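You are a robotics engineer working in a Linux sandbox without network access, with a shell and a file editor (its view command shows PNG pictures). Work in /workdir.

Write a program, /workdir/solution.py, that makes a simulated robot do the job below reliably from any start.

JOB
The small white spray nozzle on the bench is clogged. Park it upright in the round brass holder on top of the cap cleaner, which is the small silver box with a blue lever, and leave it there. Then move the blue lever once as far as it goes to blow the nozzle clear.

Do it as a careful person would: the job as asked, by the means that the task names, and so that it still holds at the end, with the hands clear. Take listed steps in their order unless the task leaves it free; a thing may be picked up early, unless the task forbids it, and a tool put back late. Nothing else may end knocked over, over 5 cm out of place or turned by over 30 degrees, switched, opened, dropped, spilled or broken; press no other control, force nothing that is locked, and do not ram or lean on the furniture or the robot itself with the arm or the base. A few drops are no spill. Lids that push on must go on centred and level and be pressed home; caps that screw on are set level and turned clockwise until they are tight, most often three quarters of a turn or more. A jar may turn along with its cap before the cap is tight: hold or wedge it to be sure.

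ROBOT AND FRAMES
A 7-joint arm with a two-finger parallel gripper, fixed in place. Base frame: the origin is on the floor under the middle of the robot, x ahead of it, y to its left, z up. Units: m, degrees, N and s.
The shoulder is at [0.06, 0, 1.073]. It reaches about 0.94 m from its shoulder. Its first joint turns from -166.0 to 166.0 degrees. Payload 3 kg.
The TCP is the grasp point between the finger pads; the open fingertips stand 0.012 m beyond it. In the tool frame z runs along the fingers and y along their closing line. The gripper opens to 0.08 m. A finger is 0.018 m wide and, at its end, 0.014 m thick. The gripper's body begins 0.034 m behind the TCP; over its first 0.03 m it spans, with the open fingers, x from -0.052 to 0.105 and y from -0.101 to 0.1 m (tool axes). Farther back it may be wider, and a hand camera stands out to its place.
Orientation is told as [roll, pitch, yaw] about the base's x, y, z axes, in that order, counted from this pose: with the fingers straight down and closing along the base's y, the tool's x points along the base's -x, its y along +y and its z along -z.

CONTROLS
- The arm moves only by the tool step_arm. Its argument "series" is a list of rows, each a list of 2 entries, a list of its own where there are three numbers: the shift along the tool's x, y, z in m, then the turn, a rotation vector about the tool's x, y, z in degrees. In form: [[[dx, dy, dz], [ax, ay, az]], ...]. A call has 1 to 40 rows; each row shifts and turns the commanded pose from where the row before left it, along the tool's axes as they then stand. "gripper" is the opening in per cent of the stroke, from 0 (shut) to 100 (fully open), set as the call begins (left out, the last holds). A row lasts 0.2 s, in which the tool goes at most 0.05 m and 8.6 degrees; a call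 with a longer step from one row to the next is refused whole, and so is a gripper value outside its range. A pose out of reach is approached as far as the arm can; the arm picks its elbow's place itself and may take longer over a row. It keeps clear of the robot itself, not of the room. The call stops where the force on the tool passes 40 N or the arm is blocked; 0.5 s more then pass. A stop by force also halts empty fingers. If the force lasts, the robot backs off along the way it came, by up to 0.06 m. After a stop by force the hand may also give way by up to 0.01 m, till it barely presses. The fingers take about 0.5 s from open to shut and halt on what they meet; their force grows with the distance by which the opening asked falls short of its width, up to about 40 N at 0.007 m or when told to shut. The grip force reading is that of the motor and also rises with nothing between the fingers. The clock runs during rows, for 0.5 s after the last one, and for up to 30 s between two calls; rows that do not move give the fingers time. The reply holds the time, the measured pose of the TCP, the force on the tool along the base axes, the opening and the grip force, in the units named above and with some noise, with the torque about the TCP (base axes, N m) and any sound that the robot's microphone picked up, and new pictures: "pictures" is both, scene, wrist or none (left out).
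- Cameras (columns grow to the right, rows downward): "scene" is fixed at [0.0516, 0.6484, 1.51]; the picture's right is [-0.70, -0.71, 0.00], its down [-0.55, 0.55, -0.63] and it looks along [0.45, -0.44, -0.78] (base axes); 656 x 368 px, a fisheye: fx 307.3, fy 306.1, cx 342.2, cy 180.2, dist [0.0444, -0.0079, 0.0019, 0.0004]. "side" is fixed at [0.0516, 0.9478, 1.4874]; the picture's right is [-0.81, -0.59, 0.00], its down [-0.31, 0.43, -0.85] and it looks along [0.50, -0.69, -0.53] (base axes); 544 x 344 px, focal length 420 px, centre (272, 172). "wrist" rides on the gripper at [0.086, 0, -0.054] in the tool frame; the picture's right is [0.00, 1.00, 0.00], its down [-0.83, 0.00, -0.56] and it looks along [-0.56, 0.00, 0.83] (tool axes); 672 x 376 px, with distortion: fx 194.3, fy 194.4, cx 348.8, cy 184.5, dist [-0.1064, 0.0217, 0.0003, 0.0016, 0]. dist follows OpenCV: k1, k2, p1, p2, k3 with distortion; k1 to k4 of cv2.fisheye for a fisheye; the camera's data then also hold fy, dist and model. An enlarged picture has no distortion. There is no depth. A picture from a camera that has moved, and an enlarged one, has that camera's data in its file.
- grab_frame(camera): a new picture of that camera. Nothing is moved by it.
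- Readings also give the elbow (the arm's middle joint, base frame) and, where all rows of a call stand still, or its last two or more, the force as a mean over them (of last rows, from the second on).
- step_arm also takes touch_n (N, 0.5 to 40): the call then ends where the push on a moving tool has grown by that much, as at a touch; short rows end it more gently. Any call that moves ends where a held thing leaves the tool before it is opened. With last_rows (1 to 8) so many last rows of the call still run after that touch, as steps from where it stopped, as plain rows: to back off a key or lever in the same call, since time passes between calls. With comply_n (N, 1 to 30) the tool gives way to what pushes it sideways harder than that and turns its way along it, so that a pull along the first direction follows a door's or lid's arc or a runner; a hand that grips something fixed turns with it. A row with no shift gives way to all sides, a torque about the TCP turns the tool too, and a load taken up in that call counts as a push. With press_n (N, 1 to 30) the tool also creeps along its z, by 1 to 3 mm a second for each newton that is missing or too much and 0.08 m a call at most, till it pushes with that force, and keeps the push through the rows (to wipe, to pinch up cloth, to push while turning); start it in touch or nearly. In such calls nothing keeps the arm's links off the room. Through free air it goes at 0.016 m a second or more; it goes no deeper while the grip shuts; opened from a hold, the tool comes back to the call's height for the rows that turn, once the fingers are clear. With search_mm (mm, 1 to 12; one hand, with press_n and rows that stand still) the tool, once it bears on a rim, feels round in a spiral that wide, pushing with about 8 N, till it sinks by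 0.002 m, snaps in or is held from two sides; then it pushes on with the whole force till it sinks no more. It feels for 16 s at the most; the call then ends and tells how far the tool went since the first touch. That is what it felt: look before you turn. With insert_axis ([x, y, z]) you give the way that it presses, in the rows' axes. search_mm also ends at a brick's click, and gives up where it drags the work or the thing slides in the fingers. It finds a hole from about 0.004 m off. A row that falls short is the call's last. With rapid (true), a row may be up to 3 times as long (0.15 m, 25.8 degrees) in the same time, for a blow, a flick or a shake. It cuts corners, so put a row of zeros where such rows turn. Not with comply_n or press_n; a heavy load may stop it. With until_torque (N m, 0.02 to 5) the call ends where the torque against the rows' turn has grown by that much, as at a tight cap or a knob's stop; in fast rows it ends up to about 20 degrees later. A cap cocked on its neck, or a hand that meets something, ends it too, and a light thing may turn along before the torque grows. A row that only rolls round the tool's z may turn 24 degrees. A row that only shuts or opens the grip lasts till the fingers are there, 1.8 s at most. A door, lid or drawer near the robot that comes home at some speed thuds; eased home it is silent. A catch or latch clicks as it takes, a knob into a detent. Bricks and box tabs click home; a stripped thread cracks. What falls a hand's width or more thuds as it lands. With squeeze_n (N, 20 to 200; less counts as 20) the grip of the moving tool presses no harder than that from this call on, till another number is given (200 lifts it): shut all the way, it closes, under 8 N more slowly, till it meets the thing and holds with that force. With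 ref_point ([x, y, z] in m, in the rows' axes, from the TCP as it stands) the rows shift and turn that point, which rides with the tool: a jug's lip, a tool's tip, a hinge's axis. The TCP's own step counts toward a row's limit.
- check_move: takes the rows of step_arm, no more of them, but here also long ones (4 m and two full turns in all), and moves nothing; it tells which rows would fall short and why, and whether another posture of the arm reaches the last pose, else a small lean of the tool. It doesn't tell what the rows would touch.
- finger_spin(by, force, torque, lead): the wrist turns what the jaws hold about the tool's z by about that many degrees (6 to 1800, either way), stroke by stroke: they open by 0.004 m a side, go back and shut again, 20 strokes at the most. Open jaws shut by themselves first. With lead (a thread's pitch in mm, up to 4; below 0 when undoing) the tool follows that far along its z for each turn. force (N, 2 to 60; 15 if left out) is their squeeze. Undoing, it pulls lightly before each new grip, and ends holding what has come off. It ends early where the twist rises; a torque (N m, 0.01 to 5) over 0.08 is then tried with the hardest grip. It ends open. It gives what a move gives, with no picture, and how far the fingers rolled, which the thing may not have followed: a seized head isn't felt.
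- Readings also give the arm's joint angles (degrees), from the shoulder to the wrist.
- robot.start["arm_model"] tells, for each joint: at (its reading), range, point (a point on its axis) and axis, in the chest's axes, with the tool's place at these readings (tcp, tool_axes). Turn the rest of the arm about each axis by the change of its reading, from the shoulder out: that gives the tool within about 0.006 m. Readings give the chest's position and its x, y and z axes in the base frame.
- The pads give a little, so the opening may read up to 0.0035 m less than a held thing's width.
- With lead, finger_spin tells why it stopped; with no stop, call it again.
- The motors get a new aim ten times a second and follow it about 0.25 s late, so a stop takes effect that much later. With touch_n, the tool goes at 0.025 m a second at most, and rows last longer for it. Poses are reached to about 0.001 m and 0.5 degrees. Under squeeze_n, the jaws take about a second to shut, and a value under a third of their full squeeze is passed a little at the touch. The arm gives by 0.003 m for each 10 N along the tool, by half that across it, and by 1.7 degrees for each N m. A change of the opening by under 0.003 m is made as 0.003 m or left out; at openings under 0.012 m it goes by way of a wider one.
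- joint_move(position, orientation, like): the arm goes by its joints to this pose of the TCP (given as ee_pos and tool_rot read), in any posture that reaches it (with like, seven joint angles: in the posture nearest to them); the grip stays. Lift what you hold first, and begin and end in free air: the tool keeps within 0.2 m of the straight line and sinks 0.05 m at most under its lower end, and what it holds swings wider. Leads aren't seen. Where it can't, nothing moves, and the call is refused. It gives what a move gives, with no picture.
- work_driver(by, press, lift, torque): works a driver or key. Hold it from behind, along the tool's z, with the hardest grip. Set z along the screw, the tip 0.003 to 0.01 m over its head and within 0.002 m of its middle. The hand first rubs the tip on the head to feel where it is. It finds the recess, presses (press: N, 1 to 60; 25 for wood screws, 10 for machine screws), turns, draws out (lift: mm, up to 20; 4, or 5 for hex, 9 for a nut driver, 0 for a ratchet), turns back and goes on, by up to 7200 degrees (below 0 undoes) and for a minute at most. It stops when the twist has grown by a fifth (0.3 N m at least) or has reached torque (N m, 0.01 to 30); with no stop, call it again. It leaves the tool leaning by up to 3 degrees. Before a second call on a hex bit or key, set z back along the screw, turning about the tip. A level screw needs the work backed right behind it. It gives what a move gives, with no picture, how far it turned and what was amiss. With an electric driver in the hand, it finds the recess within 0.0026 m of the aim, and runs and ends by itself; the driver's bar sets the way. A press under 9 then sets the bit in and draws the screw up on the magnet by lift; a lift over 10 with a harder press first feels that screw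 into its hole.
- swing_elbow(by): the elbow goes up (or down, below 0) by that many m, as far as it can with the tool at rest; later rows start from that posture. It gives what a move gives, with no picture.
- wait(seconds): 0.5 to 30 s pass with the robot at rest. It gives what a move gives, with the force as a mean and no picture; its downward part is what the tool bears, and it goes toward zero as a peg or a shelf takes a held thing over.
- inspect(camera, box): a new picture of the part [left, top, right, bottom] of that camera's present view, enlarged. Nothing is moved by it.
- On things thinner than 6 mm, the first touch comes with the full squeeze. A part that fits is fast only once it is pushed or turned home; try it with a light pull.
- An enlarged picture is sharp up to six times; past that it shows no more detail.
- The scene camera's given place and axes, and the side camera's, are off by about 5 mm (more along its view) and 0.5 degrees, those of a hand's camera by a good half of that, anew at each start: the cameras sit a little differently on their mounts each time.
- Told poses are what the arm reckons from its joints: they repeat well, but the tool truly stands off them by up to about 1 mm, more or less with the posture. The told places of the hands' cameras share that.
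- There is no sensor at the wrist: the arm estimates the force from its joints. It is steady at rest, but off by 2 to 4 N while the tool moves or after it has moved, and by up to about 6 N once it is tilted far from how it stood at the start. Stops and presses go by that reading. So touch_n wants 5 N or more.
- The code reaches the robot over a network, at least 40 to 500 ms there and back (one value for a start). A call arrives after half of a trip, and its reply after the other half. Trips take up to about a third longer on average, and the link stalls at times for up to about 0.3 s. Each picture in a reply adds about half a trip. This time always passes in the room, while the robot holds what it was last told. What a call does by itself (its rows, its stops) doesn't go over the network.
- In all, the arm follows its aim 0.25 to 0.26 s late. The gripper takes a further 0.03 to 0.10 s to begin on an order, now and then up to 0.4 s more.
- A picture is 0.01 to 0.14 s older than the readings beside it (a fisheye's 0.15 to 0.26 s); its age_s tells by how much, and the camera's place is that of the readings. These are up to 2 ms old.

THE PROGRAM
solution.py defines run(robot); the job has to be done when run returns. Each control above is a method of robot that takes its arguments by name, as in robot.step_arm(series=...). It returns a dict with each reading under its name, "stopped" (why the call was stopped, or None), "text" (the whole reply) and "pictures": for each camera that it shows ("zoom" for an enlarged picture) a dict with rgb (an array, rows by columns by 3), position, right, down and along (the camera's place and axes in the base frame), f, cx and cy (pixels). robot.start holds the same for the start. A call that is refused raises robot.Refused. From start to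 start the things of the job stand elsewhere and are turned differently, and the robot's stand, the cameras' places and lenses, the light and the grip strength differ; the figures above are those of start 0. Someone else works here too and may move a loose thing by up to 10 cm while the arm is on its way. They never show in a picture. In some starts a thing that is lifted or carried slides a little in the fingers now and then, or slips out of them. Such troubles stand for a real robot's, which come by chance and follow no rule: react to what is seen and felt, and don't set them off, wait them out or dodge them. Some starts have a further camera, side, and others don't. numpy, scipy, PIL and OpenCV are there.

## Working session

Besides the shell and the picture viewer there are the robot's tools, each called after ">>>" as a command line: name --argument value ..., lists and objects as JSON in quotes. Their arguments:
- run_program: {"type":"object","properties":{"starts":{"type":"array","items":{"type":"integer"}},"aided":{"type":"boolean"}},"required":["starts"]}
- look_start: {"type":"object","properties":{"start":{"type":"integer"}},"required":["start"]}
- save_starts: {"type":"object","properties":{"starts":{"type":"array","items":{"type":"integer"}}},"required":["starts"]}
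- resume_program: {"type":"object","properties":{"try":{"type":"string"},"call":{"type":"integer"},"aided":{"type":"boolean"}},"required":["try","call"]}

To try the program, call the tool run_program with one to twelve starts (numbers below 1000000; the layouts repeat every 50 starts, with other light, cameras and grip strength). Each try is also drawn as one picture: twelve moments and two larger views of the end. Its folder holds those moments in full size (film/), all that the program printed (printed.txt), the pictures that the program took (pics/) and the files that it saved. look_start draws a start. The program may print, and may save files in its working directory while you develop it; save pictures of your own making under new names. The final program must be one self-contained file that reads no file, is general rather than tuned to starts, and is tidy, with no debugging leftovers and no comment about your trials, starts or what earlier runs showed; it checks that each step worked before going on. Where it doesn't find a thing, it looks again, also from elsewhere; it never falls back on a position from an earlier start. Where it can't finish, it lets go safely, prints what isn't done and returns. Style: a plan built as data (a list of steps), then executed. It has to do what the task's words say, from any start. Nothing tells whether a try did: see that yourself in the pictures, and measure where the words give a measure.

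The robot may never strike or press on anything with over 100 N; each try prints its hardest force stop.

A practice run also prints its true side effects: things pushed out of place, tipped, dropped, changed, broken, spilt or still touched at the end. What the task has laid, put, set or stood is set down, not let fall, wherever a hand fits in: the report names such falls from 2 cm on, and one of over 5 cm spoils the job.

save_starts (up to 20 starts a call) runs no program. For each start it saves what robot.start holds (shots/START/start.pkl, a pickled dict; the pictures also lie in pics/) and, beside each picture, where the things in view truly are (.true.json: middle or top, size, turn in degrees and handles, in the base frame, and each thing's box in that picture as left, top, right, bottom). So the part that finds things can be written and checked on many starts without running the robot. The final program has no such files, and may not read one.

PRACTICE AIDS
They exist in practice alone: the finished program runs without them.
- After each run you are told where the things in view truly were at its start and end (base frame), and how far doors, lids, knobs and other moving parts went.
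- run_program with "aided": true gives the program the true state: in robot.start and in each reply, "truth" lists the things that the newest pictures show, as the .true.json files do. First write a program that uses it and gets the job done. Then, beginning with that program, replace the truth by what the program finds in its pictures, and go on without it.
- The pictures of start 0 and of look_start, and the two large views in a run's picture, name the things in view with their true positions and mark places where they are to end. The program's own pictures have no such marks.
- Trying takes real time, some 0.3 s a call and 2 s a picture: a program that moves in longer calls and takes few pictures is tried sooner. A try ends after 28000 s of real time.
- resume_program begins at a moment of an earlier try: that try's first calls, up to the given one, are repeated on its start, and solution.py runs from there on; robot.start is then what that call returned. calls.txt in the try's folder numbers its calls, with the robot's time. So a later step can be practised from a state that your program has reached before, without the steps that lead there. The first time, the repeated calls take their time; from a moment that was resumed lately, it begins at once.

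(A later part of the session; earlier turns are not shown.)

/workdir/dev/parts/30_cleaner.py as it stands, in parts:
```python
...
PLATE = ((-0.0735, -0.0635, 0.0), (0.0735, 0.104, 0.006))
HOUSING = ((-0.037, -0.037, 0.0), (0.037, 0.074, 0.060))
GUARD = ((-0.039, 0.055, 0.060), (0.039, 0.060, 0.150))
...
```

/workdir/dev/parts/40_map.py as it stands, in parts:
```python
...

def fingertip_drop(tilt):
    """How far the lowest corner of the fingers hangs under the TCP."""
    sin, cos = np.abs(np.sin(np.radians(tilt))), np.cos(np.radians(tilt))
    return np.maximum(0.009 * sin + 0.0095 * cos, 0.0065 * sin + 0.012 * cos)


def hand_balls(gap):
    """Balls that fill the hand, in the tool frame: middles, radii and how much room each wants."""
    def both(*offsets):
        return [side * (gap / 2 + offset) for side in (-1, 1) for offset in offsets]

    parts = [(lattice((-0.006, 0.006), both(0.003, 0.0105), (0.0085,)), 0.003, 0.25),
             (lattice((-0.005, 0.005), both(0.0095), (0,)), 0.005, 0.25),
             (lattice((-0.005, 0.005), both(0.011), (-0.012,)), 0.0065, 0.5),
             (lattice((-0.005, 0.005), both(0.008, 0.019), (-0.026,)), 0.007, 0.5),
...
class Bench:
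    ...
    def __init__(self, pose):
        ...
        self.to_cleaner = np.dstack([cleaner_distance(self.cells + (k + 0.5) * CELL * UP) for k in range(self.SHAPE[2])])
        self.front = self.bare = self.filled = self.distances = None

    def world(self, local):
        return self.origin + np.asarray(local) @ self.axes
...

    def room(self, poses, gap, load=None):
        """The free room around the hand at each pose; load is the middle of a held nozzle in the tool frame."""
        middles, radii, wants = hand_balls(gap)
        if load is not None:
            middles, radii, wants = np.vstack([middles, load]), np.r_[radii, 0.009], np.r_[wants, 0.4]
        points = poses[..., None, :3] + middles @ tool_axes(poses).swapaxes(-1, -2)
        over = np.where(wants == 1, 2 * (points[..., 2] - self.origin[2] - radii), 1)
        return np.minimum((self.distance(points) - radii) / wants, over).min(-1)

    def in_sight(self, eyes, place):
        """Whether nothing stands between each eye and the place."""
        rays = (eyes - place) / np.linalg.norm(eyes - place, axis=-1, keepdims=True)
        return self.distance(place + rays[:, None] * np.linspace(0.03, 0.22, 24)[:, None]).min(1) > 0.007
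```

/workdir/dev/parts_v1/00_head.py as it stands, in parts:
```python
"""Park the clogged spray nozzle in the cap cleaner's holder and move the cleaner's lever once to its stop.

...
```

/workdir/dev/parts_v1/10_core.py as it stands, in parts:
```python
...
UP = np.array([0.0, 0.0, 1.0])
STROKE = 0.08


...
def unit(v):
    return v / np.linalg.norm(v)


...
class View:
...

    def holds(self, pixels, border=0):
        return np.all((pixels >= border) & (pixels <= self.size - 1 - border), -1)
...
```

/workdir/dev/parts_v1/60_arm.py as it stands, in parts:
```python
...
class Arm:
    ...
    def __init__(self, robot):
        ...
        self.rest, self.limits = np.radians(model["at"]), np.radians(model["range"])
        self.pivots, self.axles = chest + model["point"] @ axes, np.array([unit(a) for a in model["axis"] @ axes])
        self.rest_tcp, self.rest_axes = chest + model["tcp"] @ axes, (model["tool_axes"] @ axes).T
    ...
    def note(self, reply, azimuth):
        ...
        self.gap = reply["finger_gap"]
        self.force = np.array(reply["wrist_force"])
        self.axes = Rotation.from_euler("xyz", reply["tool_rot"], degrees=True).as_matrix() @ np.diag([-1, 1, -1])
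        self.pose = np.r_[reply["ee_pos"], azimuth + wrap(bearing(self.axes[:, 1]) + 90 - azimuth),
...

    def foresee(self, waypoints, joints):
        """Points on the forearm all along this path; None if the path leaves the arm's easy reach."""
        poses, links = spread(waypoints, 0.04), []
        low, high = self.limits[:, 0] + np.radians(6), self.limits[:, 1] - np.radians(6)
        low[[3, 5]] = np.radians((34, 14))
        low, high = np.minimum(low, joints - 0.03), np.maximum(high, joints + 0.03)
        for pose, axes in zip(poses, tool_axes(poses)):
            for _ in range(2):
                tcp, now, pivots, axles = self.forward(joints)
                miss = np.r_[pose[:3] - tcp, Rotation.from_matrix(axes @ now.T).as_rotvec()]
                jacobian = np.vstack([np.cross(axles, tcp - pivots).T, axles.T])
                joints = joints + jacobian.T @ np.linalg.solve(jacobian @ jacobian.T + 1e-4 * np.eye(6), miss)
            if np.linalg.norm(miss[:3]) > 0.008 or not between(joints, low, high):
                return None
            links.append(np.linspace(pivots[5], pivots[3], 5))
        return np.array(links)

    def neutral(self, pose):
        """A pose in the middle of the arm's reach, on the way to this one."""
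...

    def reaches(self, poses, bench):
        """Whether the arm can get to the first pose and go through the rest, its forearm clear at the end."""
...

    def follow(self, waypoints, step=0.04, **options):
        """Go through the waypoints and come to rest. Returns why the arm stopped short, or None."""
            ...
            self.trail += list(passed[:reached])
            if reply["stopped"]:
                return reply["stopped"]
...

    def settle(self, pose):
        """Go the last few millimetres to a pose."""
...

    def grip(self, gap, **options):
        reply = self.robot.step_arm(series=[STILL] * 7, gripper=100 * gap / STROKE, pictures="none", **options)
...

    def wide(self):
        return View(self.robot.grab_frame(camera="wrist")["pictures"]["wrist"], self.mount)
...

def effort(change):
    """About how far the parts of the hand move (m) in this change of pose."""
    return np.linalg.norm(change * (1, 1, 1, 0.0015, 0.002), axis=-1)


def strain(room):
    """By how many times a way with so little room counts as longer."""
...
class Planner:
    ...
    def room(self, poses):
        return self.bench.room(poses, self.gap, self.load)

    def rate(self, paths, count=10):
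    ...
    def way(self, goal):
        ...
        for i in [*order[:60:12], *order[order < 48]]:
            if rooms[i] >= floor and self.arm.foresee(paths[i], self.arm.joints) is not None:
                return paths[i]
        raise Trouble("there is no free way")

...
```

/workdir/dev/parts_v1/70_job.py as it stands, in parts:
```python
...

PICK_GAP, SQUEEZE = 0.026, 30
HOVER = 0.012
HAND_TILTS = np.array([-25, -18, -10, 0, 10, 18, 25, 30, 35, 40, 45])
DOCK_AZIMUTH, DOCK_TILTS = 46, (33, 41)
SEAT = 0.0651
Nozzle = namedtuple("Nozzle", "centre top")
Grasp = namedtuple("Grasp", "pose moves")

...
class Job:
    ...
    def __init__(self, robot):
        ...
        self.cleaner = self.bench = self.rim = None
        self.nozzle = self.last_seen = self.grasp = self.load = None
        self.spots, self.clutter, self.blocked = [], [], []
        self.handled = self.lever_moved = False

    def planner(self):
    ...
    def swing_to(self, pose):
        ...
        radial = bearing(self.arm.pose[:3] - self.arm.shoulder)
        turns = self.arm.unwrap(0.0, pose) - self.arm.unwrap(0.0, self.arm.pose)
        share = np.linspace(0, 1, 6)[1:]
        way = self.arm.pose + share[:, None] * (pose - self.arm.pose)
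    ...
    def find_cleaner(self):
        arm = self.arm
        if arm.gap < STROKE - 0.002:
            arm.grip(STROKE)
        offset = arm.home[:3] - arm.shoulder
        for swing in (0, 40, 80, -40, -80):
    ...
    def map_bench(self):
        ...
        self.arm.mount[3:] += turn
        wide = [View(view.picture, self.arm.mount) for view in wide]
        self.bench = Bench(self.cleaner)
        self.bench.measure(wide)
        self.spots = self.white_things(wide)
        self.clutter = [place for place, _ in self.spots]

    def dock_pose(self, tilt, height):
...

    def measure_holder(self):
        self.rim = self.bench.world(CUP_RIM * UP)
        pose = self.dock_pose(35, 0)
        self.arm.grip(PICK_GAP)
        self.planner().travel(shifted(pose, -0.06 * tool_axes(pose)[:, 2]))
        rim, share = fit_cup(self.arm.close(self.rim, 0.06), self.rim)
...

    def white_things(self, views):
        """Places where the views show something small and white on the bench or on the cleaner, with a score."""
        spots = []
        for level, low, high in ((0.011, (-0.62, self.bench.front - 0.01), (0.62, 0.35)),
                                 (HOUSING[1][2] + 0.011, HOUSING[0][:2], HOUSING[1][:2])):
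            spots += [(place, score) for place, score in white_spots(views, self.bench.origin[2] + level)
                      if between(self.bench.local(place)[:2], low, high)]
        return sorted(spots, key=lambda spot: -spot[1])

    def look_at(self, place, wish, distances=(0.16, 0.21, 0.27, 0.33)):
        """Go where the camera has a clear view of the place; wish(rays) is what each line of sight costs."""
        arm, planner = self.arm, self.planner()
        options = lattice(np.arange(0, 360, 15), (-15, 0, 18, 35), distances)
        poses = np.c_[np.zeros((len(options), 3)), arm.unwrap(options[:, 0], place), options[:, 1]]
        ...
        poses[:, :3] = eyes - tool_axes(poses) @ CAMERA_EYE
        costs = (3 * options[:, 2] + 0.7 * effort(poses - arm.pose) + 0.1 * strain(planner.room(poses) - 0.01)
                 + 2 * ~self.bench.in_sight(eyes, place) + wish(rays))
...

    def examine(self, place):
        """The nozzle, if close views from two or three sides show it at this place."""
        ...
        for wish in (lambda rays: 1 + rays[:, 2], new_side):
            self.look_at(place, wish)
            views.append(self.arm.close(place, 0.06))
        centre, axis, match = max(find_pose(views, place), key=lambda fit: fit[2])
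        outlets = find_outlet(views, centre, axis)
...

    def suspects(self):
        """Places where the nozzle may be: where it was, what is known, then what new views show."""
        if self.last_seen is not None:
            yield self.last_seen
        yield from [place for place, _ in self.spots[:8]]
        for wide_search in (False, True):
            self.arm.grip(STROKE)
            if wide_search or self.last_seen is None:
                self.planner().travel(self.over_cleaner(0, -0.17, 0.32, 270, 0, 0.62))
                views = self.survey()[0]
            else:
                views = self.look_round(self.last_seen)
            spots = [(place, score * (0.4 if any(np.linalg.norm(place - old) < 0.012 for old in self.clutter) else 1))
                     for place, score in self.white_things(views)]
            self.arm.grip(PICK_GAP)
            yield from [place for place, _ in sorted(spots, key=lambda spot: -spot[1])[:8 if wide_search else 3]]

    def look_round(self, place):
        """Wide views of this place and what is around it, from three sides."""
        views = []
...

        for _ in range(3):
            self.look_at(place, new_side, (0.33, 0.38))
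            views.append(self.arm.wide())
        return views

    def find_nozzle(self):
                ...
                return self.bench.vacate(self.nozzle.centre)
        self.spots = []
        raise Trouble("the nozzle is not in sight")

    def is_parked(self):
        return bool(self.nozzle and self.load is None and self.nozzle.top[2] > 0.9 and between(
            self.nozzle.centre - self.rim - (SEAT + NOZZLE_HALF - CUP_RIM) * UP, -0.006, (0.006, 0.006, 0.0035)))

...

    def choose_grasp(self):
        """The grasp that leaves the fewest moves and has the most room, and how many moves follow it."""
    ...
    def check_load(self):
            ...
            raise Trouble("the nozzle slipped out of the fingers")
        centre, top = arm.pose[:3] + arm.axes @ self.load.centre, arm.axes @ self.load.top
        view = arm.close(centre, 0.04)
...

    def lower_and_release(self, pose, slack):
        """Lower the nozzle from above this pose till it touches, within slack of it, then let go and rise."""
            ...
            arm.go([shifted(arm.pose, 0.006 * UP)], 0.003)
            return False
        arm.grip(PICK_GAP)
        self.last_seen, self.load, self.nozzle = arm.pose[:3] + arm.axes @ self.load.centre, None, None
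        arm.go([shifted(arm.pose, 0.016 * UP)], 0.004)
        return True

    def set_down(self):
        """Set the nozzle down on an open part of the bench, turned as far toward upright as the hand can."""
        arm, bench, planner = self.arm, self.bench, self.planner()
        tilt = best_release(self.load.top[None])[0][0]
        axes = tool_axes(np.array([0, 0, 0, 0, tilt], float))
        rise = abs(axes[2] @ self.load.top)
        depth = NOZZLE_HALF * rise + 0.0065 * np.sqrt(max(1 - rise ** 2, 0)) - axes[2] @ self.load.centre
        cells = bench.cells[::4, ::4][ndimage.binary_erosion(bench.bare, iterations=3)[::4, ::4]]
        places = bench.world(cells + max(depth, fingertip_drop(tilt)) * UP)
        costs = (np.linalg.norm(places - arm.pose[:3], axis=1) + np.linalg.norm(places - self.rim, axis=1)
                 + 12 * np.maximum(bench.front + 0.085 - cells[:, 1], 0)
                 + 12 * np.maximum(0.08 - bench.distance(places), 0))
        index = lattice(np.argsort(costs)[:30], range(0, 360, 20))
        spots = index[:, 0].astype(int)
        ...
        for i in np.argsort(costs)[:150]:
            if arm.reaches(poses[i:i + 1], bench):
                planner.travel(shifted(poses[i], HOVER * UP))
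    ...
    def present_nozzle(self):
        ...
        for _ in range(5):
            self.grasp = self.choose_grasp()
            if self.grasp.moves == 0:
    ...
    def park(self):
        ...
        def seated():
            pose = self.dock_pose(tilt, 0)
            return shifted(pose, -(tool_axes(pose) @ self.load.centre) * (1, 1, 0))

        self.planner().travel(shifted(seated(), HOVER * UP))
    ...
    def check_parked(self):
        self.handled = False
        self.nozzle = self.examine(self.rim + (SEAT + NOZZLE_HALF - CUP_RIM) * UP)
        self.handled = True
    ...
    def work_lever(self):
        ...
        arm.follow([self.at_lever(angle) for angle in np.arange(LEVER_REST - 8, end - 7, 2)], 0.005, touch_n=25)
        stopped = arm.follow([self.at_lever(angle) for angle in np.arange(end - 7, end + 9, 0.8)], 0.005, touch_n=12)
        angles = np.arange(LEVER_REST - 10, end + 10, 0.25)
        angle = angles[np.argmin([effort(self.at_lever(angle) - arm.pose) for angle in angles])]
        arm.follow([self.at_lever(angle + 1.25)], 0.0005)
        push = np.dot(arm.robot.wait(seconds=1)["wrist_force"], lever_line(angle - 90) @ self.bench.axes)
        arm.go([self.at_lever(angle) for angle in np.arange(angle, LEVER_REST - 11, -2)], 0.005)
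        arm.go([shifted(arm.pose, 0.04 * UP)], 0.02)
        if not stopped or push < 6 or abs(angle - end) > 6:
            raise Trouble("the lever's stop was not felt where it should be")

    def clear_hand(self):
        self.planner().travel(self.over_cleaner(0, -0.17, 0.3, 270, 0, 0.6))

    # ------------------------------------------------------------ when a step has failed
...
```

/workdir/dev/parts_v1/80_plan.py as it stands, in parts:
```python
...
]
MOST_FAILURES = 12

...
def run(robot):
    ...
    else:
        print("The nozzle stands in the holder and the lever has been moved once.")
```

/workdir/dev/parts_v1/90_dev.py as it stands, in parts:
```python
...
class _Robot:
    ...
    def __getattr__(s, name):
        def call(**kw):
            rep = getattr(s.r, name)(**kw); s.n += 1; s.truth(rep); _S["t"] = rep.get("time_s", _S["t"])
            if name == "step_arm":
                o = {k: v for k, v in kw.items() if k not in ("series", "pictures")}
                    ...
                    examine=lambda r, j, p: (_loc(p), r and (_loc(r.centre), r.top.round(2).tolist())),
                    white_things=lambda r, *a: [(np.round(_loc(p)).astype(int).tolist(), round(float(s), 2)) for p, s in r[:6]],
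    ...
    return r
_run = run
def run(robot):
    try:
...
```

View /tmp/m.png

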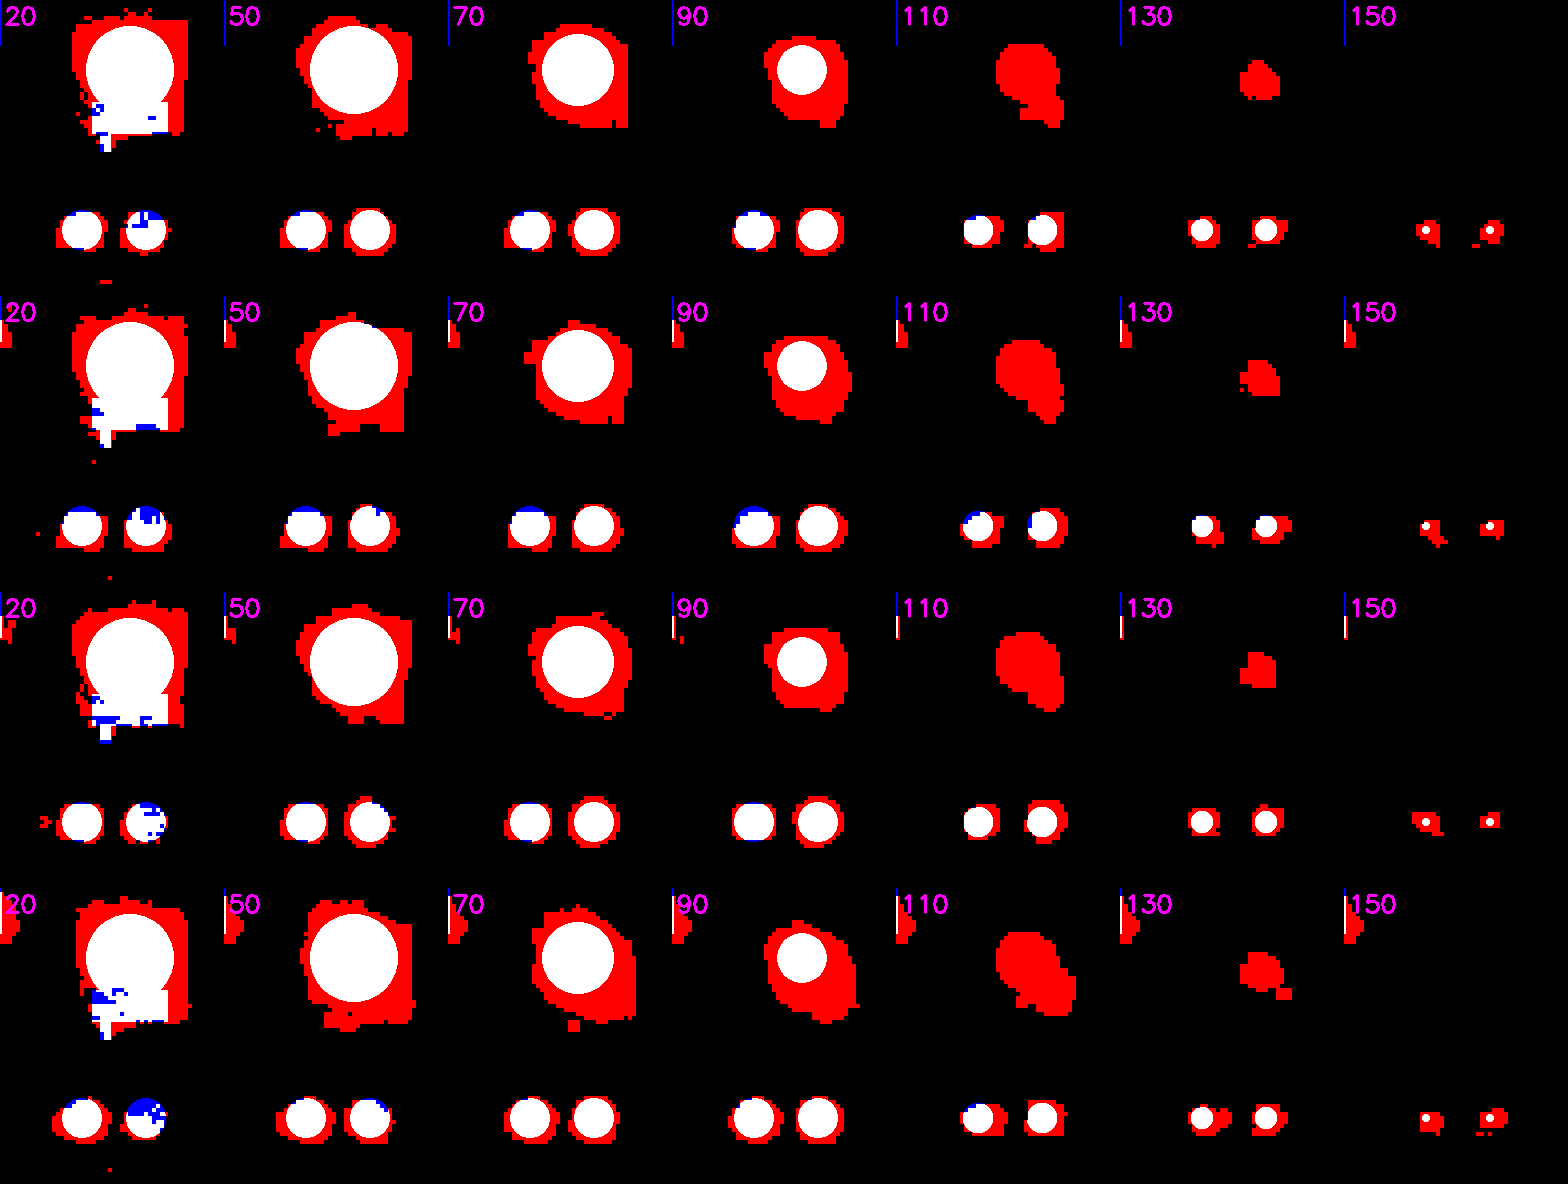

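```bash
cd /workdir/dev; cat > ed.py <<'E'
def ed(p,*pairs):
    p='/workdir/dev/parts/'+p;s=open(p).read()
    for a,b in zip(pairs[::2],pairs[1::2]):
        if isinstance(a,tuple):
            assert s.count(a[0])==1,(a[0],s.count(a[0]));i=s.index(a[0]);j=s.index(a[1],i+1) if a[1] else len(s);s=s[:i]+b+s[j:]
        else:
            assert s.count(a)==1,(a,s.count(a));s=s.replace(a,b)
    open(p,'w').write(s)
E
python3 - <<'E'
from ed import ed
ed('00_head.py',"STROKE = 0.08" if False else '"""Park the','"""Park the')
ed('10_core.py',"STROKE = 0.08\n","STROKE, PICK_GAP = 0.08, 0.026\n")
ed('40_map.py',
('def hand_balls(gap):','    parts = ['),'''def hand_balls(gap):
    """Balls that fill the hand and what its fingers sweep as they close, in the tool frame: middles, radii and
    how much room each wants."""
    def both(*offsets):
        openings = np.linspace(gap, min(gap, PICK_GAP), 1 + int(gap / 0.035))
        return [side * (opening / 2 + offset) for side in (-1, 1) for opening in openings for offset in offsets]

''',
'def fingertip_drop(tilt):','''def effort(change):
    """About how far the parts of the hand move (m) in this change of pose."""
    return np.linalg.norm(change * (1, 1, 1, 0.0015, 0.002), axis=-1)


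def fingertip_drop(tilt):''',
'''    sin, cos = np.abs(np.sin(np.radians(tilt))), np.cos(np.radians(tilt))
    return np.maximum(0.009 * sin + 0.0095 * cos, 0.0065 * sin + 0.012 * cos)''','''    return 0.008 * np.abs(np.sin(np.radians(tilt))) + 0.012 * np.cos(np.radians(tilt))''',
"        self.front = self.bare = self.filled = self.distances = None\n","        self.front = self.bare = self.filled = self.distances = None\n        self.snags = []\n",
('    def room(self, poses, gap, load=None):',None),'''    def room(self, poses, gap, load=None):
        """The free room around the hand at each pose; load is the middle of a held nozzle in the tool frame.
        Near a pose at which the hand has snagged there is less room than the map shows."""
        middles, radii, wants = hand_balls(gap)
        if load is not None:
            middles, radii, wants = np.vstack([middles, load]), np.r_[radii, 0.009], np.r_[wants, 0.4]
        points = poses[..., None, :3] + middles @ tool_axes(poses).swapaxes(-1, -2)
        over = np.where(wants == 1, 2 * (points[..., 2] - self.origin[2] - radii) + 0.008, 1)
        room = np.minimum((self.distance(points) - radii) / wants, over).min(-1)
        return room - sum(0.01 * np.exp(-(effort(wrap(poses - snag)) / 0.03) ** 2) for snag in self.snags)

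    def in_sight(self, eyes, place):
        """Whether nothing stands between each eye and the place."""
        lengths = np.linalg.norm(eyes - place, axis=-1, keepdims=True)
        shares = np.minimum(np.linspace(0.025, 0.22, 26) / lengths, 1)
        return self.distance(place + (eyes - place)[..., None, :] * shares[..., None]).min(-1) > 0.007
''')
ed('60_arm.py',
'''        self.force = np.array(reply["wrist_force"])
''','',
('        for pose, axes in zip(poses, tool_axes(poses)):','            links.append'),'''        for pose, axes in zip(poses, tool_axes(poses)):
            for _ in range(6):
                tcp, now, pivots, axles = self.forward(joints)
                miss = np.r_[pose[:3] - tcp, Rotation.from_matrix(axes @ now.T).as_rotvec()]
                jacobian = np.vstack([np.cross(axles, tcp - pivots).T, axles.T])
                joints = joints + jacobian.T @ np.linalg.solve(jacobian @ jacobian.T + 1e-4 * np.eye(6), miss)
                if np.linalg.norm(miss[:3]) < 0.004:
                    break
            if np.linalg.norm(miss[:3]) > 0.004 or not between(joints, low, high):
                return None
''',
('            if reply["stopped"]:','    def settle'),'''            if reply["stopped"] or effort(self.pose - part[-1]) > 0.012:
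                return (reply["stopped"] or "the pose is out of reach").split(";")[0]
        return None

    def go(self, waypoints, step=0.04, **options):
        stopped = self.follow(waypoints, step, **options)
        if stopped:
            raise Trouble(stopped)

''',
'''    def grip(self, gap''','''    def raise_elbow(self):
        """Bring the elbow back up where it has sunk to one side."""
        elbow, wrist = self.forward(self.joints)[2][[3, 5]] - self.shoulder
        line = unit(wrist)
        out = elbow - (elbow @ line) * line
        sunk = np.linalg.norm(out) * np.hypot(*line[:2]) - out[2]
        if sunk > 0.03:
            self.note(self.robot.swing_elbow(by=float(sunk)), self.pose[3])

    def grip(self, gap''',
('def effort(change):','def strain'),'',
('''        raise Trouble("there is no free way")''',None),'''        self.bench.snags.append(goal)
        raise Trouble("there is no free way")

    def travel(self, goal):
        """Go to the goal: briskly in the open, slowly and ready to stop at a touch where it is tight."""
        way = self.way(goal)
        tight = np.array([self.room(spread(leg, 0.01, 4)).min() < 0.013 for leg in zip(way, way[1:])])
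        for run in np.split(np.arange(len(tight)), 1 + np.flatnonzero(np.diff(tight))):
            if tight[run[0]]:
                stopped = self.arm.follow(way[run + 1], 0.005, touch_n=9)
            else:
                stopped = self.arm.follow(way[run + 1], 0.03 if self.load is None else 0.02)
            if stopped and abs(self.arm.gap - self.gap) > 0.005:
                raise Trouble("the nozzle slipped out of the fingers")
            if stopped:
                self.bench.snags.append(self.arm.pose)
                self.arm.back_off(0.02)
                raise Trouble(stopped)
''')
ed('70_job.py',
("PICK_GAP, SQUEEZE = 0.026, 30","DOCK_AZIMUTH"),'''SQUEEZE, HOVER = 30, 0.012
HAND_TILTS = np.array([-28, -20, -10, 0, 10, 18, 25, 30, 35, 40, 47])
SIDESTEPS = (0, 0.014, -0.014, 0.027, -0.027)
''',
'Grasp = namedtuple("Grasp", "pose moves")','Grasp = namedtuple("Grasp", "cost pose gap moves")',
'''        self.nozzle = self.last_seen = self.grasp = self.load = None
        self.spots, self.clutter, self.blocked = [], [], []
        self.handled = self.lever_moved = False
''','''        self.nozzle = self.last_seen = self.missed_at = self.grasp = self.load = None
        self.spots, self.clutter = [], []
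        self.handled = self.lever_moved = self.stop_felt = False
''',
'''        turns = self.arm.unwrap(0.0, pose) - self.arm.unwrap(0.0, self.arm.pose)
''','',
('''        costs = (3 * options[:, 2] + 0.7''','    def examine'),'''        costs = (3 * options[:, 2] + 0.7 * effort(poses - arm.pose) + 2 * ~self.bench.in_sight(eyes, place)
                 + 0.1 * strain(self.bench.room(poses, STROKE) - 0.01) + wish(rays))
        for i in np.argsort(costs)[:300]:
            if arm.reaches(poses[i:i + 1], self.bench):
                self.planner().travel(poses[i])
                return arm.raise_elbow()
        raise Trouble("the place cannot be seen from within reach")

''',
"        arm, planner = self.arm, self.planner()\n        options = lattice(np.arange(0, 360, 15)","        arm = self.arm\n        options = lattice(np.arange(0, 360, 15)",
("    def suspects(self):","    def look_round"),'''    def suspects(self):
        """Places where the nozzle may be: where it was, what is known, then what new views show."""
        if self.last_seen is not None:
            yield self.last_seen
        for search in ("known", "near", "all over"):
            if search == "near" and self.last_seen is not None:
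                self.arm.grip(STROKE)
                self.spots = self.white_things(self.look_round(self.last_seen))[:3]
            elif search == "all over":
                self.arm.grip(STROKE)
                self.clear_hand()
                self.spots = self.white_things(self.survey()[0])[:8]
            while self.spots:
                yield self.spots.pop(0)

''',
("    def white_things(self, views):","    def look_at"),'''    def white_things(self, views):
        """Places where the views show something small and white on the bench or on the cleaner, the likeliest
        first; what has been there before is less likely."""
        spots = []
        for level, low, high in ((0.011, (-0.62, self.bench.front - 0.01), (0.62, 0.35)),
                                 (HOUSING[1][2] + 0.011, HOUSING[0][:2], HOUSING[1][:2])):
            for place, score in white_spots(views, self.bench.origin[2] + level):
                if between(self.bench.local(place)[:2], low, high):
                    known = sum(np.linalg.norm(place - old) < 0.012 for old in self.clutter)
                    spots.append((score * 0.4 ** known, place))
        return [place for _, place in sorted(spots, key=lambda spot: -spot[0])]

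''',
'''        self.spots = self.white_things(wide)
        self.clutter = [place for place, _ in self.spots]
''','''        self.clutter = list(self.bench.world(PLATE_BOLTS))
        self.spots = self.white_things(wide)
        self.clutter, self.spots = self.clutter + self.spots, self.spots[:8]
''',
'''        self.spots = []
        raise Trouble("the nozzle is not in sight")''','''            if place is not self.last_seen:
                self.clutter.append(place)
        raise Trouble("the nozzle is not in sight")''',
("    def choose_grasp(self):","    def holds"),'''    def grasp_options(self, sidestep):
        """Poses at which the fingers stand on both sides of the nozzle, what each costs, and the moves it leaves."""
        centre, top = self.nozzle
        standing = abs(top[2]) > 0.7
        azimuths = np.arange(0, 360, 5) if standing else bearing(top) + lattice(range(0, 360, 90), (-8, 0, 8)).sum(1)
        azimuths, tilts, shifts = lattice(azimuths, HAND_TILTS, (-0.003, 0, 0.003)).T
        ahead = heading(azimuths)
        tips = CUP_RIM - SEAT - NOZZLE_HALF if standing else 0.002 - NOZZLE_RADIUS
        places = (centre + (tips + fingertip_drop(tilts))[:, None] * UP + sidestep * heading(azimuths + 90)
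                  + (shifts + 0.003 * ahead @ top)[:, None] * ahead)
        poses = np.c_[places, self.arm.unwrap(azimuths, centre), tilts]
        lean = np.abs(tilts - np.clip(tilts, *DOCK_TILTS))
        moves = np.where((top[2] > 0.7) & (lean < 9), lean / 20, best_release(top @ tool_axes(poses))[1])
        costs = (0.35 * moves + 40 * np.abs(shifts) + 0.1 * effort(poses - self.dock_pose(35, 0))
                 + 2 * abs(sidestep) ** 0.5 + 0.3 * np.abs(np.sin(2 * np.radians(azimuths - bearing(top)))) * (not standing))
        return poses, costs, moves.astype(int)

    def choose_grasp(self):
        """The grasp that leaves the fewest moves and has the most room. Where room is short the hand stands to one
        side, opened wider, and one finger slides the nozzle to the middle."""
        best = Grasp(np.inf, None, None, None)
        for sidestep in SIDESTEPS:
            planner = Planner(self.arm, self.bench, PICK_GAP + 2 * abs(sidestep))
            poses, costs, moves = self.grasp_options(sidestep)
            if costs.min() > best.cost:
                break
            rooms = np.minimum(planner.room(poses), planner.room(shifted(poses, HOVER * UP)))
            for i in np.argsort(costs + 0.06 * strain(rooms))[:400]:
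                if costs[i] + 0.06 * strain(rooms[i]) > best.cost or rooms[i] < -0.012:
                    break
                ways, least = planner.exits(shifted(poses[i], HOVER * UP))
                cost = costs[i] + 0.06 * strain(min(rooms[i], least[0]))
                if cost < best.cost and self.arm.reaches([ways[0], poses[i]], self.bench):
                    best = Grasp(cost, poses[i], planner.gap, moves[i])
        if best.pose is None:
            raise Trouble("the hand has no room at the nozzle")
        return best

    def sighting(self, centre, top, span):
        """Where a close view shows the nozzle, within span of this place and on its level, or None."""
        view = self.arm.close(centre, 0.04)
        match, pixel = match_nozzle(view, centre, [top], span)[0]
        seen, _, share = fit_nozzle([view], view.on_level(pixel, centre[2])[0], top, (0.002, 0.002, 0.0002, 3, 2))
        return seen if (match + share) / 2 > 0.42 else None

    def check_place(self):
        """Where the nozzle is, as seen from right beside it. If it is hidden from here, the last measure stands."""
        centre, top = self.nozzle
        if not self.bench.in_sight(self.arm.pose[:3] + self.arm.axes @ CAMERA_EYE, centre):
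            return centre
        seen = self.sighting(centre, top, 0.004)
        if seen is None and (self.missed_at is None or np.linalg.norm(self.missed_at - centre) > 0.003):
            self.missed_at = centre
            raise Trouble("the nozzle is no longer where it was")
        return centre if seen is None else seen

    def take(self, grasp):
        """Close the fingers on the nozzle and lift it a little."""
        arm = self.arm
        arm.open(grasp.gap)
        self.planner().travel(shifted(grasp.pose, HOVER * UP))
        centre = self.check_place()
        pose, self.handled = shifted(grasp.pose, (centre - self.nozzle.centre) * (1, 1, 0)), True
        arm.settle(shifted(pose, HOVER * UP))
        if arm.follow([pose], 0.002, touch_n=7) and arm.pose[2] > pose[2] + 0.004:
            self.bench.snags.append(arm.pose)
            arm.back_off(HOVER)
            raise Trouble("the hand met something on its way down")
        arm.grip(0, squeeze_n=SQUEEZE)
        self.load = Nozzle((centre - arm.pose[:3]) @ arm.axes * (1, 0, 1), self.nozzle.top @ arm.axes)
        if not self.holds():
            raise Trouble("the fingers missed the nozzle")
        arm.go([shifted(arm.pose, HOVER * UP)], 0.004)
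        self.check_load()

''',
('''        centre, top = arm.pose[:3] + arm.axes @ self.load.centre''','    def lower_and_release'),'''        seen = self.sighting(arm.pose[:3] + arm.axes @ self.load.centre, arm.axes @ self.load.top, 0.003)
        if seen is not None:
            self.load = Nozzle((seen - arm.pose[:3]) @ arm.axes, self.load.top)

''',
('''        costs = (np.linalg.norm(places - arm.pose[:3], axis=1) + np''','''        index = lattice(np.argsort(costs)[:30]'''),'''        ready = shifted(self.dock_pose(35, 0), 0 * UP) + np.pad(bench.world(cells + 0.006 * UP) - self.rim, ((0, 0), (0, 2)))
        costs = (np.linalg.norm(places - arm.pose[:3], axis=1) + np.linalg.norm(places - self.rim, axis=1)
                 + 12 * np.maximum(bench.front + 0.085 - cells[:, 1], 0) + 12 * np.maximum(0.08 - bench.distance(places), 0)
                 + 0.1 * strain(bench.room(ready, PICK_GAP)) + 3 * np.maximum(cells[:, 1], 0))
''',
'''            return shifted(pose, -(tool_axes(pose) @ self.load.centre) * (1, 1, 0))
''','''            shift = self.seat() - pose[:3] - tool_axes(pose) @ self.load.centre
            return shifted(pose, np.maximum(shift, (-1, -1, 0)))
''',
'''    def measure_holder(self):''','''    def seat(self):
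        """The middle of a nozzle that stands in the holder."""
        return self.rim + (SEAT + NOZZLE_HALF - CUP_RIM) * UP

    def measure_holder(self):''',
'''        return bool(self.nozzle and self.load is None and self.nozzle.top[2] > 0.9 and between(
            self.nozzle.centre - self.rim - (SEAT + NOZZLE_HALF - CUP_RIM) * UP, -0.006, (0.006, 0.006, 0.0035)))''',
'''        return bool(self.nozzle and self.load is None and self.nozzle.top[2] > 0.9
                    and between(self.nozzle.centre - self.seat(), -0.006, (0.006, 0.006, 0.0035)))''',
"self.examine(self.rim + (SEAT + NOZZLE_HALF - CUP_RIM) * UP)","self.examine(self.seat())",
("        stopped = arm.follow([self.at_lever(angle) for angle in np.arange(end - 7","    def clear_hand"),'''        arm.follow([self.at_lever(angle) for angle in np.arange(end - 7, end + 9, 0.8)], 0.005, touch_n=12)
        angles = np.arange(LEVER_REST - 10, end + 10, 0.25)
        angle = angles[np.argmin([effort(self.at_lever(angle) - arm.pose) for angle in angles])]
        for further in (1.25, 2, 2.75, 3.5):
            arm.follow([self.at_lever(angle + further)], 0.0005)
            push = np.dot(arm.robot.wait(seconds=1)["wrist_force"], lever_line(angle - 90) @ self.bench.axes)
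            if push > 11:
                self.stop_felt = abs(angle - end) < 6
                break
        arm.go([self.at_lever(angle) for angle in np.arange(angle, LEVER_REST - 11, -2)], 0.005)
        arm.go([shifted(arm.pose, 0.04 * UP)], 0.02)

''',
"        ready = shifted(self.dock_pose(35, 0), 0 * UP) +","        ready = self.dock_pose(35, 0) +",
'''        if arm.gap < STROKE - 0.002:
            arm.grip(STROKE)
''','''        arm.open(STROKE)
''',
"        self.arm.grip(PICK_GAP)\n        self.planner().travel(shifted(pose, -0.06","        self.arm.open(PICK_GAP)\n        self.planner().travel(shifted(pose, -0.06",
"                self.arm.grip(STROKE)\n                self.spots","                self.spots",
"                self.arm.grip(STROKE)\n                self.clear_hand()\n","                self.clear_hand()\n                self.arm.open(STROKE)\n",
"            views.append(self.arm.wide())\n        return views","            self.arm.open(STROKE)\n            views.append(self.arm.wide())\n        return views",
'''            self.look_at(place, wish)
''','''            self.look_at(place, wish)
            self.arm.open(PICK_GAP)
''')
ed('60_arm.py','''    def wide(self):''','''    def open(self, gap):
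        if abs(self.gap - gap) > 0.003:
            self.grip(gap)

    def wide(self):''')
ed('30_cleaner.py',"HOUSING = (","PLATE_BOLTS = lattice((-0.064, 0.064), (-0.055, 0.093), (0.011,))\nHOUSING = (")
ed('80_plan.py',"MOST_FAILURES = 12","MOST_FAILURES = 20",
('''    else:
        print("The nozzle stands''',None),'''    elif job.stop_felt:
        print("The nozzle stands in the holder and the lever has been moved once to its stop.")
    else:
        print("The nozzle stands in the holder. Not done: the lever was moved once, but its stop was not felt.")
''')
ed('90_dev.py','''white_things=lambda r, *a: [(np.round(_loc(p)).astype(int).tolist(), round(float(s), 2)) for p, s in r[:6]],''','''white_things=lambda r, *a: [np.round(_loc(p)).astype(int).tolist() for p in r[:6]],''',
"(_pose(r.pose), r.moves, _mm(j.bench.room(r.pose, PICK_GAP))),","(_pose(r.pose), int(r.moves), 'gap', _mm(r.gap), 'room', _mm(j.bench.room(r.pose, r.gap)), round(float(r.cost), 2)),",
"check_place=lambda r, j: (_mm(r), _tn(j.nozzle.centre + r)),","check_place=lambda r, j: (_mm(r - j.nozzle.centre), _tn(r)),",
'''            if name == "step_arm":''','''            if name == "swing_elbow":
                LOG("   swing", kw, rep["ee_pos"], rep["tool_rot"], rep["joint angles"], rep["stopped"] or "")
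            elif name == "step_arm":''',
'''_run = run
''','''_run = run
_print = print
_P = []
def print(*a, **k):
    if k: return _print(*a, **k)
    _P.append(a[0]); LOG("P ", *a)
''',
'''    print("time", _S["t"])''','''    _print(_S["t"], len(_P) - 1, _P[-1][-30:] if _P else "")''')
E
./build.sh; cat > t_g.py <<'E'
from t_s import *
from t_ref import truth_of
for n in sys.argv[1:]:
    s=int(n.split('start')[1]);d=run_data(n);j=Job(Fake(s));j.cleaner=d['cleaner'];j.rim=d['rim'];B=j.bench=Bench(d['cleaner']);B.measure(survey_views(d));R=Ref(d['cleaner'])
    nz=np.array(truth_of(s)['clogged nozzle']['centre']);B.vacate(nz);f=B.filled.copy();out=[]
    for p in [nz]+[B.world(np.r_[x,7.5]/1e3) for x in([85,42],[-346,-156],[-216,-82],[-174,-134],[-292,-73],[-260,-100],[12,173],[-120,100],[150,60])]:
        B.filled=f.copy();B.vacate(p);j.nozzle=Nozzle(p,UP);t=time.time()
        try: g=j.choose_grasp();out.append(f"{round(g.pose[3]-B.yaw)%360}/{g.pose[4]:.0f}/g{g.gap*1e3:.0f}:{B.room(g.pose,g.gap)*1e3:.0f}|{R.room(g.pose,g.gap)*1e3:.0f}")
        except Trouble: out.append('none')
    print(s,*out,f'{time.time()-t:.1f}s')
E
python3 t_g.py 013_start{1,7,16,18,28,29} 2>&1 | tail
```

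```text
1475 /workdir/solution.py
1 190/10/g26:5|5 190/10/g26:6|5 325/18/g80:6|9 290/-10/g80:7|10 255/40/g80:18|9 245/0/g80:10|9 105/-28/g80:4|5 200/35/g26:20|15 20/-10/g26:24|24 235/-20/g26:13|13 0.2s
7 330/18/g80:9|5 190/0/g26:-0|-0 330/18/g80:9|5 290/-10/g80:3|10 255/40/g80:18|10 95/0/g80:10|-5 115/-20/g54:3|-1 45/10/g26:26|25 20/-10/g26:22|25 235/-28/g80:3|6 0.6s
16 66/47/g26:19|21 191/10/g26:6|5 316/35/g54:4|-5 56/0/g26:3|5 256/40/g80:17|9 241/0/g80:10|11 111/-20/g54:2|5 201/35/g26:20|15 261/30/g26:16|16 236/-20/g26:13|13 0.2s
18 291/-10/g80:2|7 186/0/g26:-1|-1 331/18/g80:10|5 286/-10/g80:3|9 256/35/g80:18|10 246/-10/g80:10|13 116/-10/g54:2|4 none 21/-10/g26:24|24 231/-28/g80:-1|-1 0.2s
28 111/0/g80:6|4 206/10/g54:3|3 161/0/g80:-9|-5 281/-10/g80:-0|5 261/35/g80:14|5 101/0/g26:-3|-4 111/-10/g54:-1|2 101/10/g26:25|27 11/-10/g26:22|26 351/18/g80:8|7 0.4s
29 96/0/g80:9|2 211/10/g54:3|3 311/25/g54:4|-9 291/-10/g80:4|7 256/35/g80:15|10 246/-10/g80:12|12 106/-20/g80:3|-3 46/10/g26:27|25 16/-10/g26:24|28 211/-20/g80:9|9 0.8s
```

```bash
cd /workdir/dev; cat > t_g2.py <<'E'
from t_s import *
from t_ref import truth_of
def why(B,pose,gap):
    m,r,w=hand_balls(gap);P=pose[:3]+m@tool_axes(pose).T;q=(B.distance(P)-r)/w;k=q.argmin();return f"{q[k]*1e3:.0f} ball{(m[k]*1e3).round().astype(int)} at{(B.local(P[k])*1e3).round().astype(int)}"
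for a in sys.argv[1:]:
    n,u,v=a.split(':');s=int(n.split('start')[1]);d=run_data(n);j=Job(Fake(s));j.cleaner=d['cleaner'];j.rim=d['rim'];B=j.bench=Bench(d['cleaner']);B.measure(survey_views(d));R=Ref(d['cleaner'])
    B.vacate(np.array(truth_of(s)['clogged nozzle']['centre']));p=B.world(np.array([float(u),float(v),7.5])/1e3);B.vacate(p);j.nozzle=Nozzle(p,UP);L=[]
    for sd in SIDESTEPS:
        gap=PICK_GAP+2*abs(sd);P,c,m=j.grasp_options(sd);r=np.concatenate([R.room(x,gap) for x in np.array_split(P,6)]);L+=[(r[i],sd,gap,P[i]) for i in np.argsort(-r)[:40]]
    L.sort(key=lambda x:-x[0]);seen=[];print(a)
    for r,sd,gap,P in L:
        if any(abs(wrap(P[3]-q[3]))<25 and abs(P[4]-q[4])<20 for q in seen): continue
        seen.append(P);print('  ref',round(r*1e3),sd,round(P[3]-B.yaw)%360,P[4],'reach',j.arm.foresee([j.arm.home,j.arm.neutral(P),P],j.arm.home_joints) is not None,j.arm.reaches([P],B),'map',why(B,P,gap))
        if len(seen)>3: break
E
python3 t_g2.py 013_start1:85:42 013_start7:-346:-156 013_start18:-216:-82 013_start29:-292:-73 013_start18:12:173
```

```text
013_start1:85:42
  ref 13 0.014 0 -20.0 reach True True map -4 ball[100 -10 -73] at[207  67  54]
  ref 7 0 170 40.0 reach True True map -19 ball[   0    0 -230] at[234  17 196]
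  ref 7 0 335 -28.0 reach True True map 0 ball[   0  -66 -130] at[171  75 135]
  ref 6 -0.027 30 -28.0 reach True True map -16 ball[   0    0 -265] at[208  83 254]
013_start7:-346:-156
  ref 14 -0.027 210 -28.0 reach True True map -12 ball[ -6 -50   8] at[-329 -173   16]
  ref 13 0.027 140 -20.0 reach True True map 3 ball[ 94 -10 -60] at[-456 -113   44]
  ref 12 -0.027 320 18.0 reach True True map 7 ball[  6 -50   8] at[-327 -141   14]
  ref 11 0.027 30 18.0 reach True True map -12 ball[ 6 50  8] at[-330 -174   14]
013_start18:-216:-82
  ref 16 0.027 291 0.0 reach True True map -6 ball[-41  -7 -55] at[-198  -34   73]
  ref 7 -0.027 76 -10.0 reach True True map -7 ball[ 94 -10 -60] at[-174   14   62]
  ref 7 0 51 0.0 reach True True map -4 ball[  7 -58 -46] at[-258  -42   64]
  ref 5 -0.027 101 10.0 reach True True map -9 ball[ 94 -10 -60] at[-214   -1   95]
013_start29:-292:-73
  ref 15 -0.027 241 0.0 reach True True map 10 ball[-41  -7 -55] at[-291  -30   73]
  ref 10 0.027 71 10.0 reach True False map -2 ball[ 94  10 -60] at[-282    7   95]
  ref 6 -0.027 216 0.0 reach True True map -2 ball[-41   7 -55] at[-281  -23   73]
  ref 6 -0.027 106 10.0 reach True False map -5 ball[ 94  10 -60] at[-278   13   95]
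013_start18:12:173
  ref 68 0.027 296 30.0 reach False False map 40 ball[   0    0 -265] at[-22 307 250]
  ref 64 -0.027 121 -20.0 reach False False map 64 ball[ -7 -91 -46] at[-49 151  66]
  ref 56 -0.027 271 40.0 reach False False map 1 ball[   0    0 -265] at[-17 346 223]
```

```bash
cd /workdir/dev; python3 - <<'E'
from ed import ed
ed('10_core.py',"    return v / np.linalg.norm(v)\n","    return v / np.linalg.norm(v, axis=-1, keepdims=True)\n")
ed('60_arm.py',
"np.array([unit(a) for a in model[\"axis\"] @ axes])","unit(model[\"axis\"] @ axes)",
('    def foresee(self','        low, high = self.limits'),'''    def can_follow(self, waypoints, joints):
        """Whether this path stays in the arm's easy reach, begun with these joints."""
        poses = spread(waypoints, 0.04)
''',
('''                return None
            links.append''','    def neutral'),'''                return False
        return True

    def forearm(self, poses):
        """About where the wrist and the near end of the forearm lie at these poses."""
        along = tool_axes(poses)[..., 2]
        flange = poses[..., :3] - 0.21 * along
        back = unit(self.shoulder + 0.25 * UP - flange)
        left = unit(np.cross(along, back))
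        wrist = flange + 0.088 * np.cross(left, along)
        return np.stack([wrist, wrist + 0.07 * left, wrist + 0.13 * back + 0.04 * left], -2)

''',
('    def reaches(self','    def follow'),'''    def reaches(self, *poses):
        return self.can_follow([self.home, self.neutral(poses[0]), *poses], self.home_joints)

''',
'''        return self.bench.room(poses, self.gap, self.load)
''','''        return np.minimum(self.bench.room(poses, self.gap, self.load),
                          self.bench.distance(self.arm.forearm(poses)).min(-1) - 0.055)
''',
"self.arm.foresee(paths[i], self.arm.joints) is not None","self.arm.can_follow(paths[i], self.arm.joints)")
ed('70_job.py',
"0.1 * strain(self.bench.room(poses, STROKE) - 0.01)","0.1 * strain(Planner(arm, self.bench, STROKE).room(poses) - 0.01)",
"arm.reaches(poses[i:i + 1], self.bench)","arm.reaches(poses[i])",
"arm.reaches(poses[i:i + 1], bench)","arm.reaches(poses[i])",
"self.arm.reaches([ways[0], poses[i]], self.bench)","self.arm.reaches(ways[0], poses[i])",
'''        if best.pose is None:
            raise Trouble("the hand has no room at the nozzle")
        return best
''','''        return best

    def plan_grasp(self):
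        """Choose the grasp; where it is tight, map that corner from more sides first."""
        grasp, centre = self.choose_grasp(), self.nozzle.centre
        tight = grasp.pose is None or self.bench.room(grasp.pose, grasp.gap) < 0.015
        if tight and all(np.linalg.norm(centre - corner) > 0.04 for corner in self.corners):
            self.corners.append(centre)
            self.views += self.look_round(centre, 6)
            self.bench.measure(self.views)
            self.bench.vacate(centre)
            grasp = self.choose_grasp()
        if grasp.pose is None:
            raise Trouble("the hand has no room at the nozzle")
        return grasp
''',
"            self.grasp = self.choose_grasp()","            self.grasp = self.plan_grasp()",
"self.spots, self.clutter = [], []\n        self.handled","self.views, self.spots, self.clutter, self.corners = [], [], [], []\n        self.handled",
'''        wide = [View(view.picture, self.arm.mount) for view in wide]
        self.bench = Bench(self.cleaner)
        self.bench.measure(wide)''','''        self.views = [View(view.picture, self.arm.mount) for view in wide]
        self.bench = Bench(self.cleaner)
        self.bench.measure(self.views)''',
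"self.spots = self.white_things(wide)","self.spots = self.white_things(self.views)",
"self.look_round(self.last_seen))","self.look_round(self.last_seen, 3))",
'''    def look_round(self, place):
        """Wide views of this place and what is around it, from three sides."""''','''    def look_round(self, place, count):
        """Wide views of this place and what is around it, from so many sides."""''',
"        for _ in range(3):\n            self.look_at(place, new_side","        for _ in range(count):\n            self.look_at(place, new_side")
E
./build.sh; python3 t_g.py 013_start{1,7,16,18,28,29} 2>&1 | tail
```

```text
1494 /workdir/solution.py
1 190/10/g26:5|5 190/10/g26:6|5 325/18/g80:6|9 290/-10/g80:7|10 255/40/g80:18|9 90/0/g80:9|-1 105/-28/g80:4|5 215/35/g26:20|12 20/-10/g26:24|24 230/-20/g80:21|22 0.5s
7 330/18/g80:9|5 190/0/g26:-0|-0 330/18/g80:9|5 290/-10/g80:3|10 255/40/g80:18|10 95/0/g80:10|-5 115/-20/g54:3|-1 45/0/g26:29|24 20/-10/g26:22|25 235/-28/g80:3|6 1.0s
16 66/47/g26:19|21 191/10/g26:6|5 316/35/g54:4|-5 56/0/g26:3|5 256/40/g80:17|9 241/0/g80:10|11 111/-20/g54:2|5 201/35/g26:20|15 261/30/g26:16|16 241/-20/g80:10|9 0.6s
Traceback (most recent call last):
  File "/workdir/dev/t_g.py", line 8, in <module>
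    try: g=j.choose_grasp();out.append(f"{round(g.pose[3]-B.yaw)%360}/{g.pose[4]:.0f}/g{g.gap*1e3:.0f}:{B.room(g.pose,g.gap)*1e3:.0f}|{R.room(g.pose,g.gap)*1e3:.0f}")
                                                ~~~~~~^^^
TypeError: 'NoneType' object is not subscriptable
```

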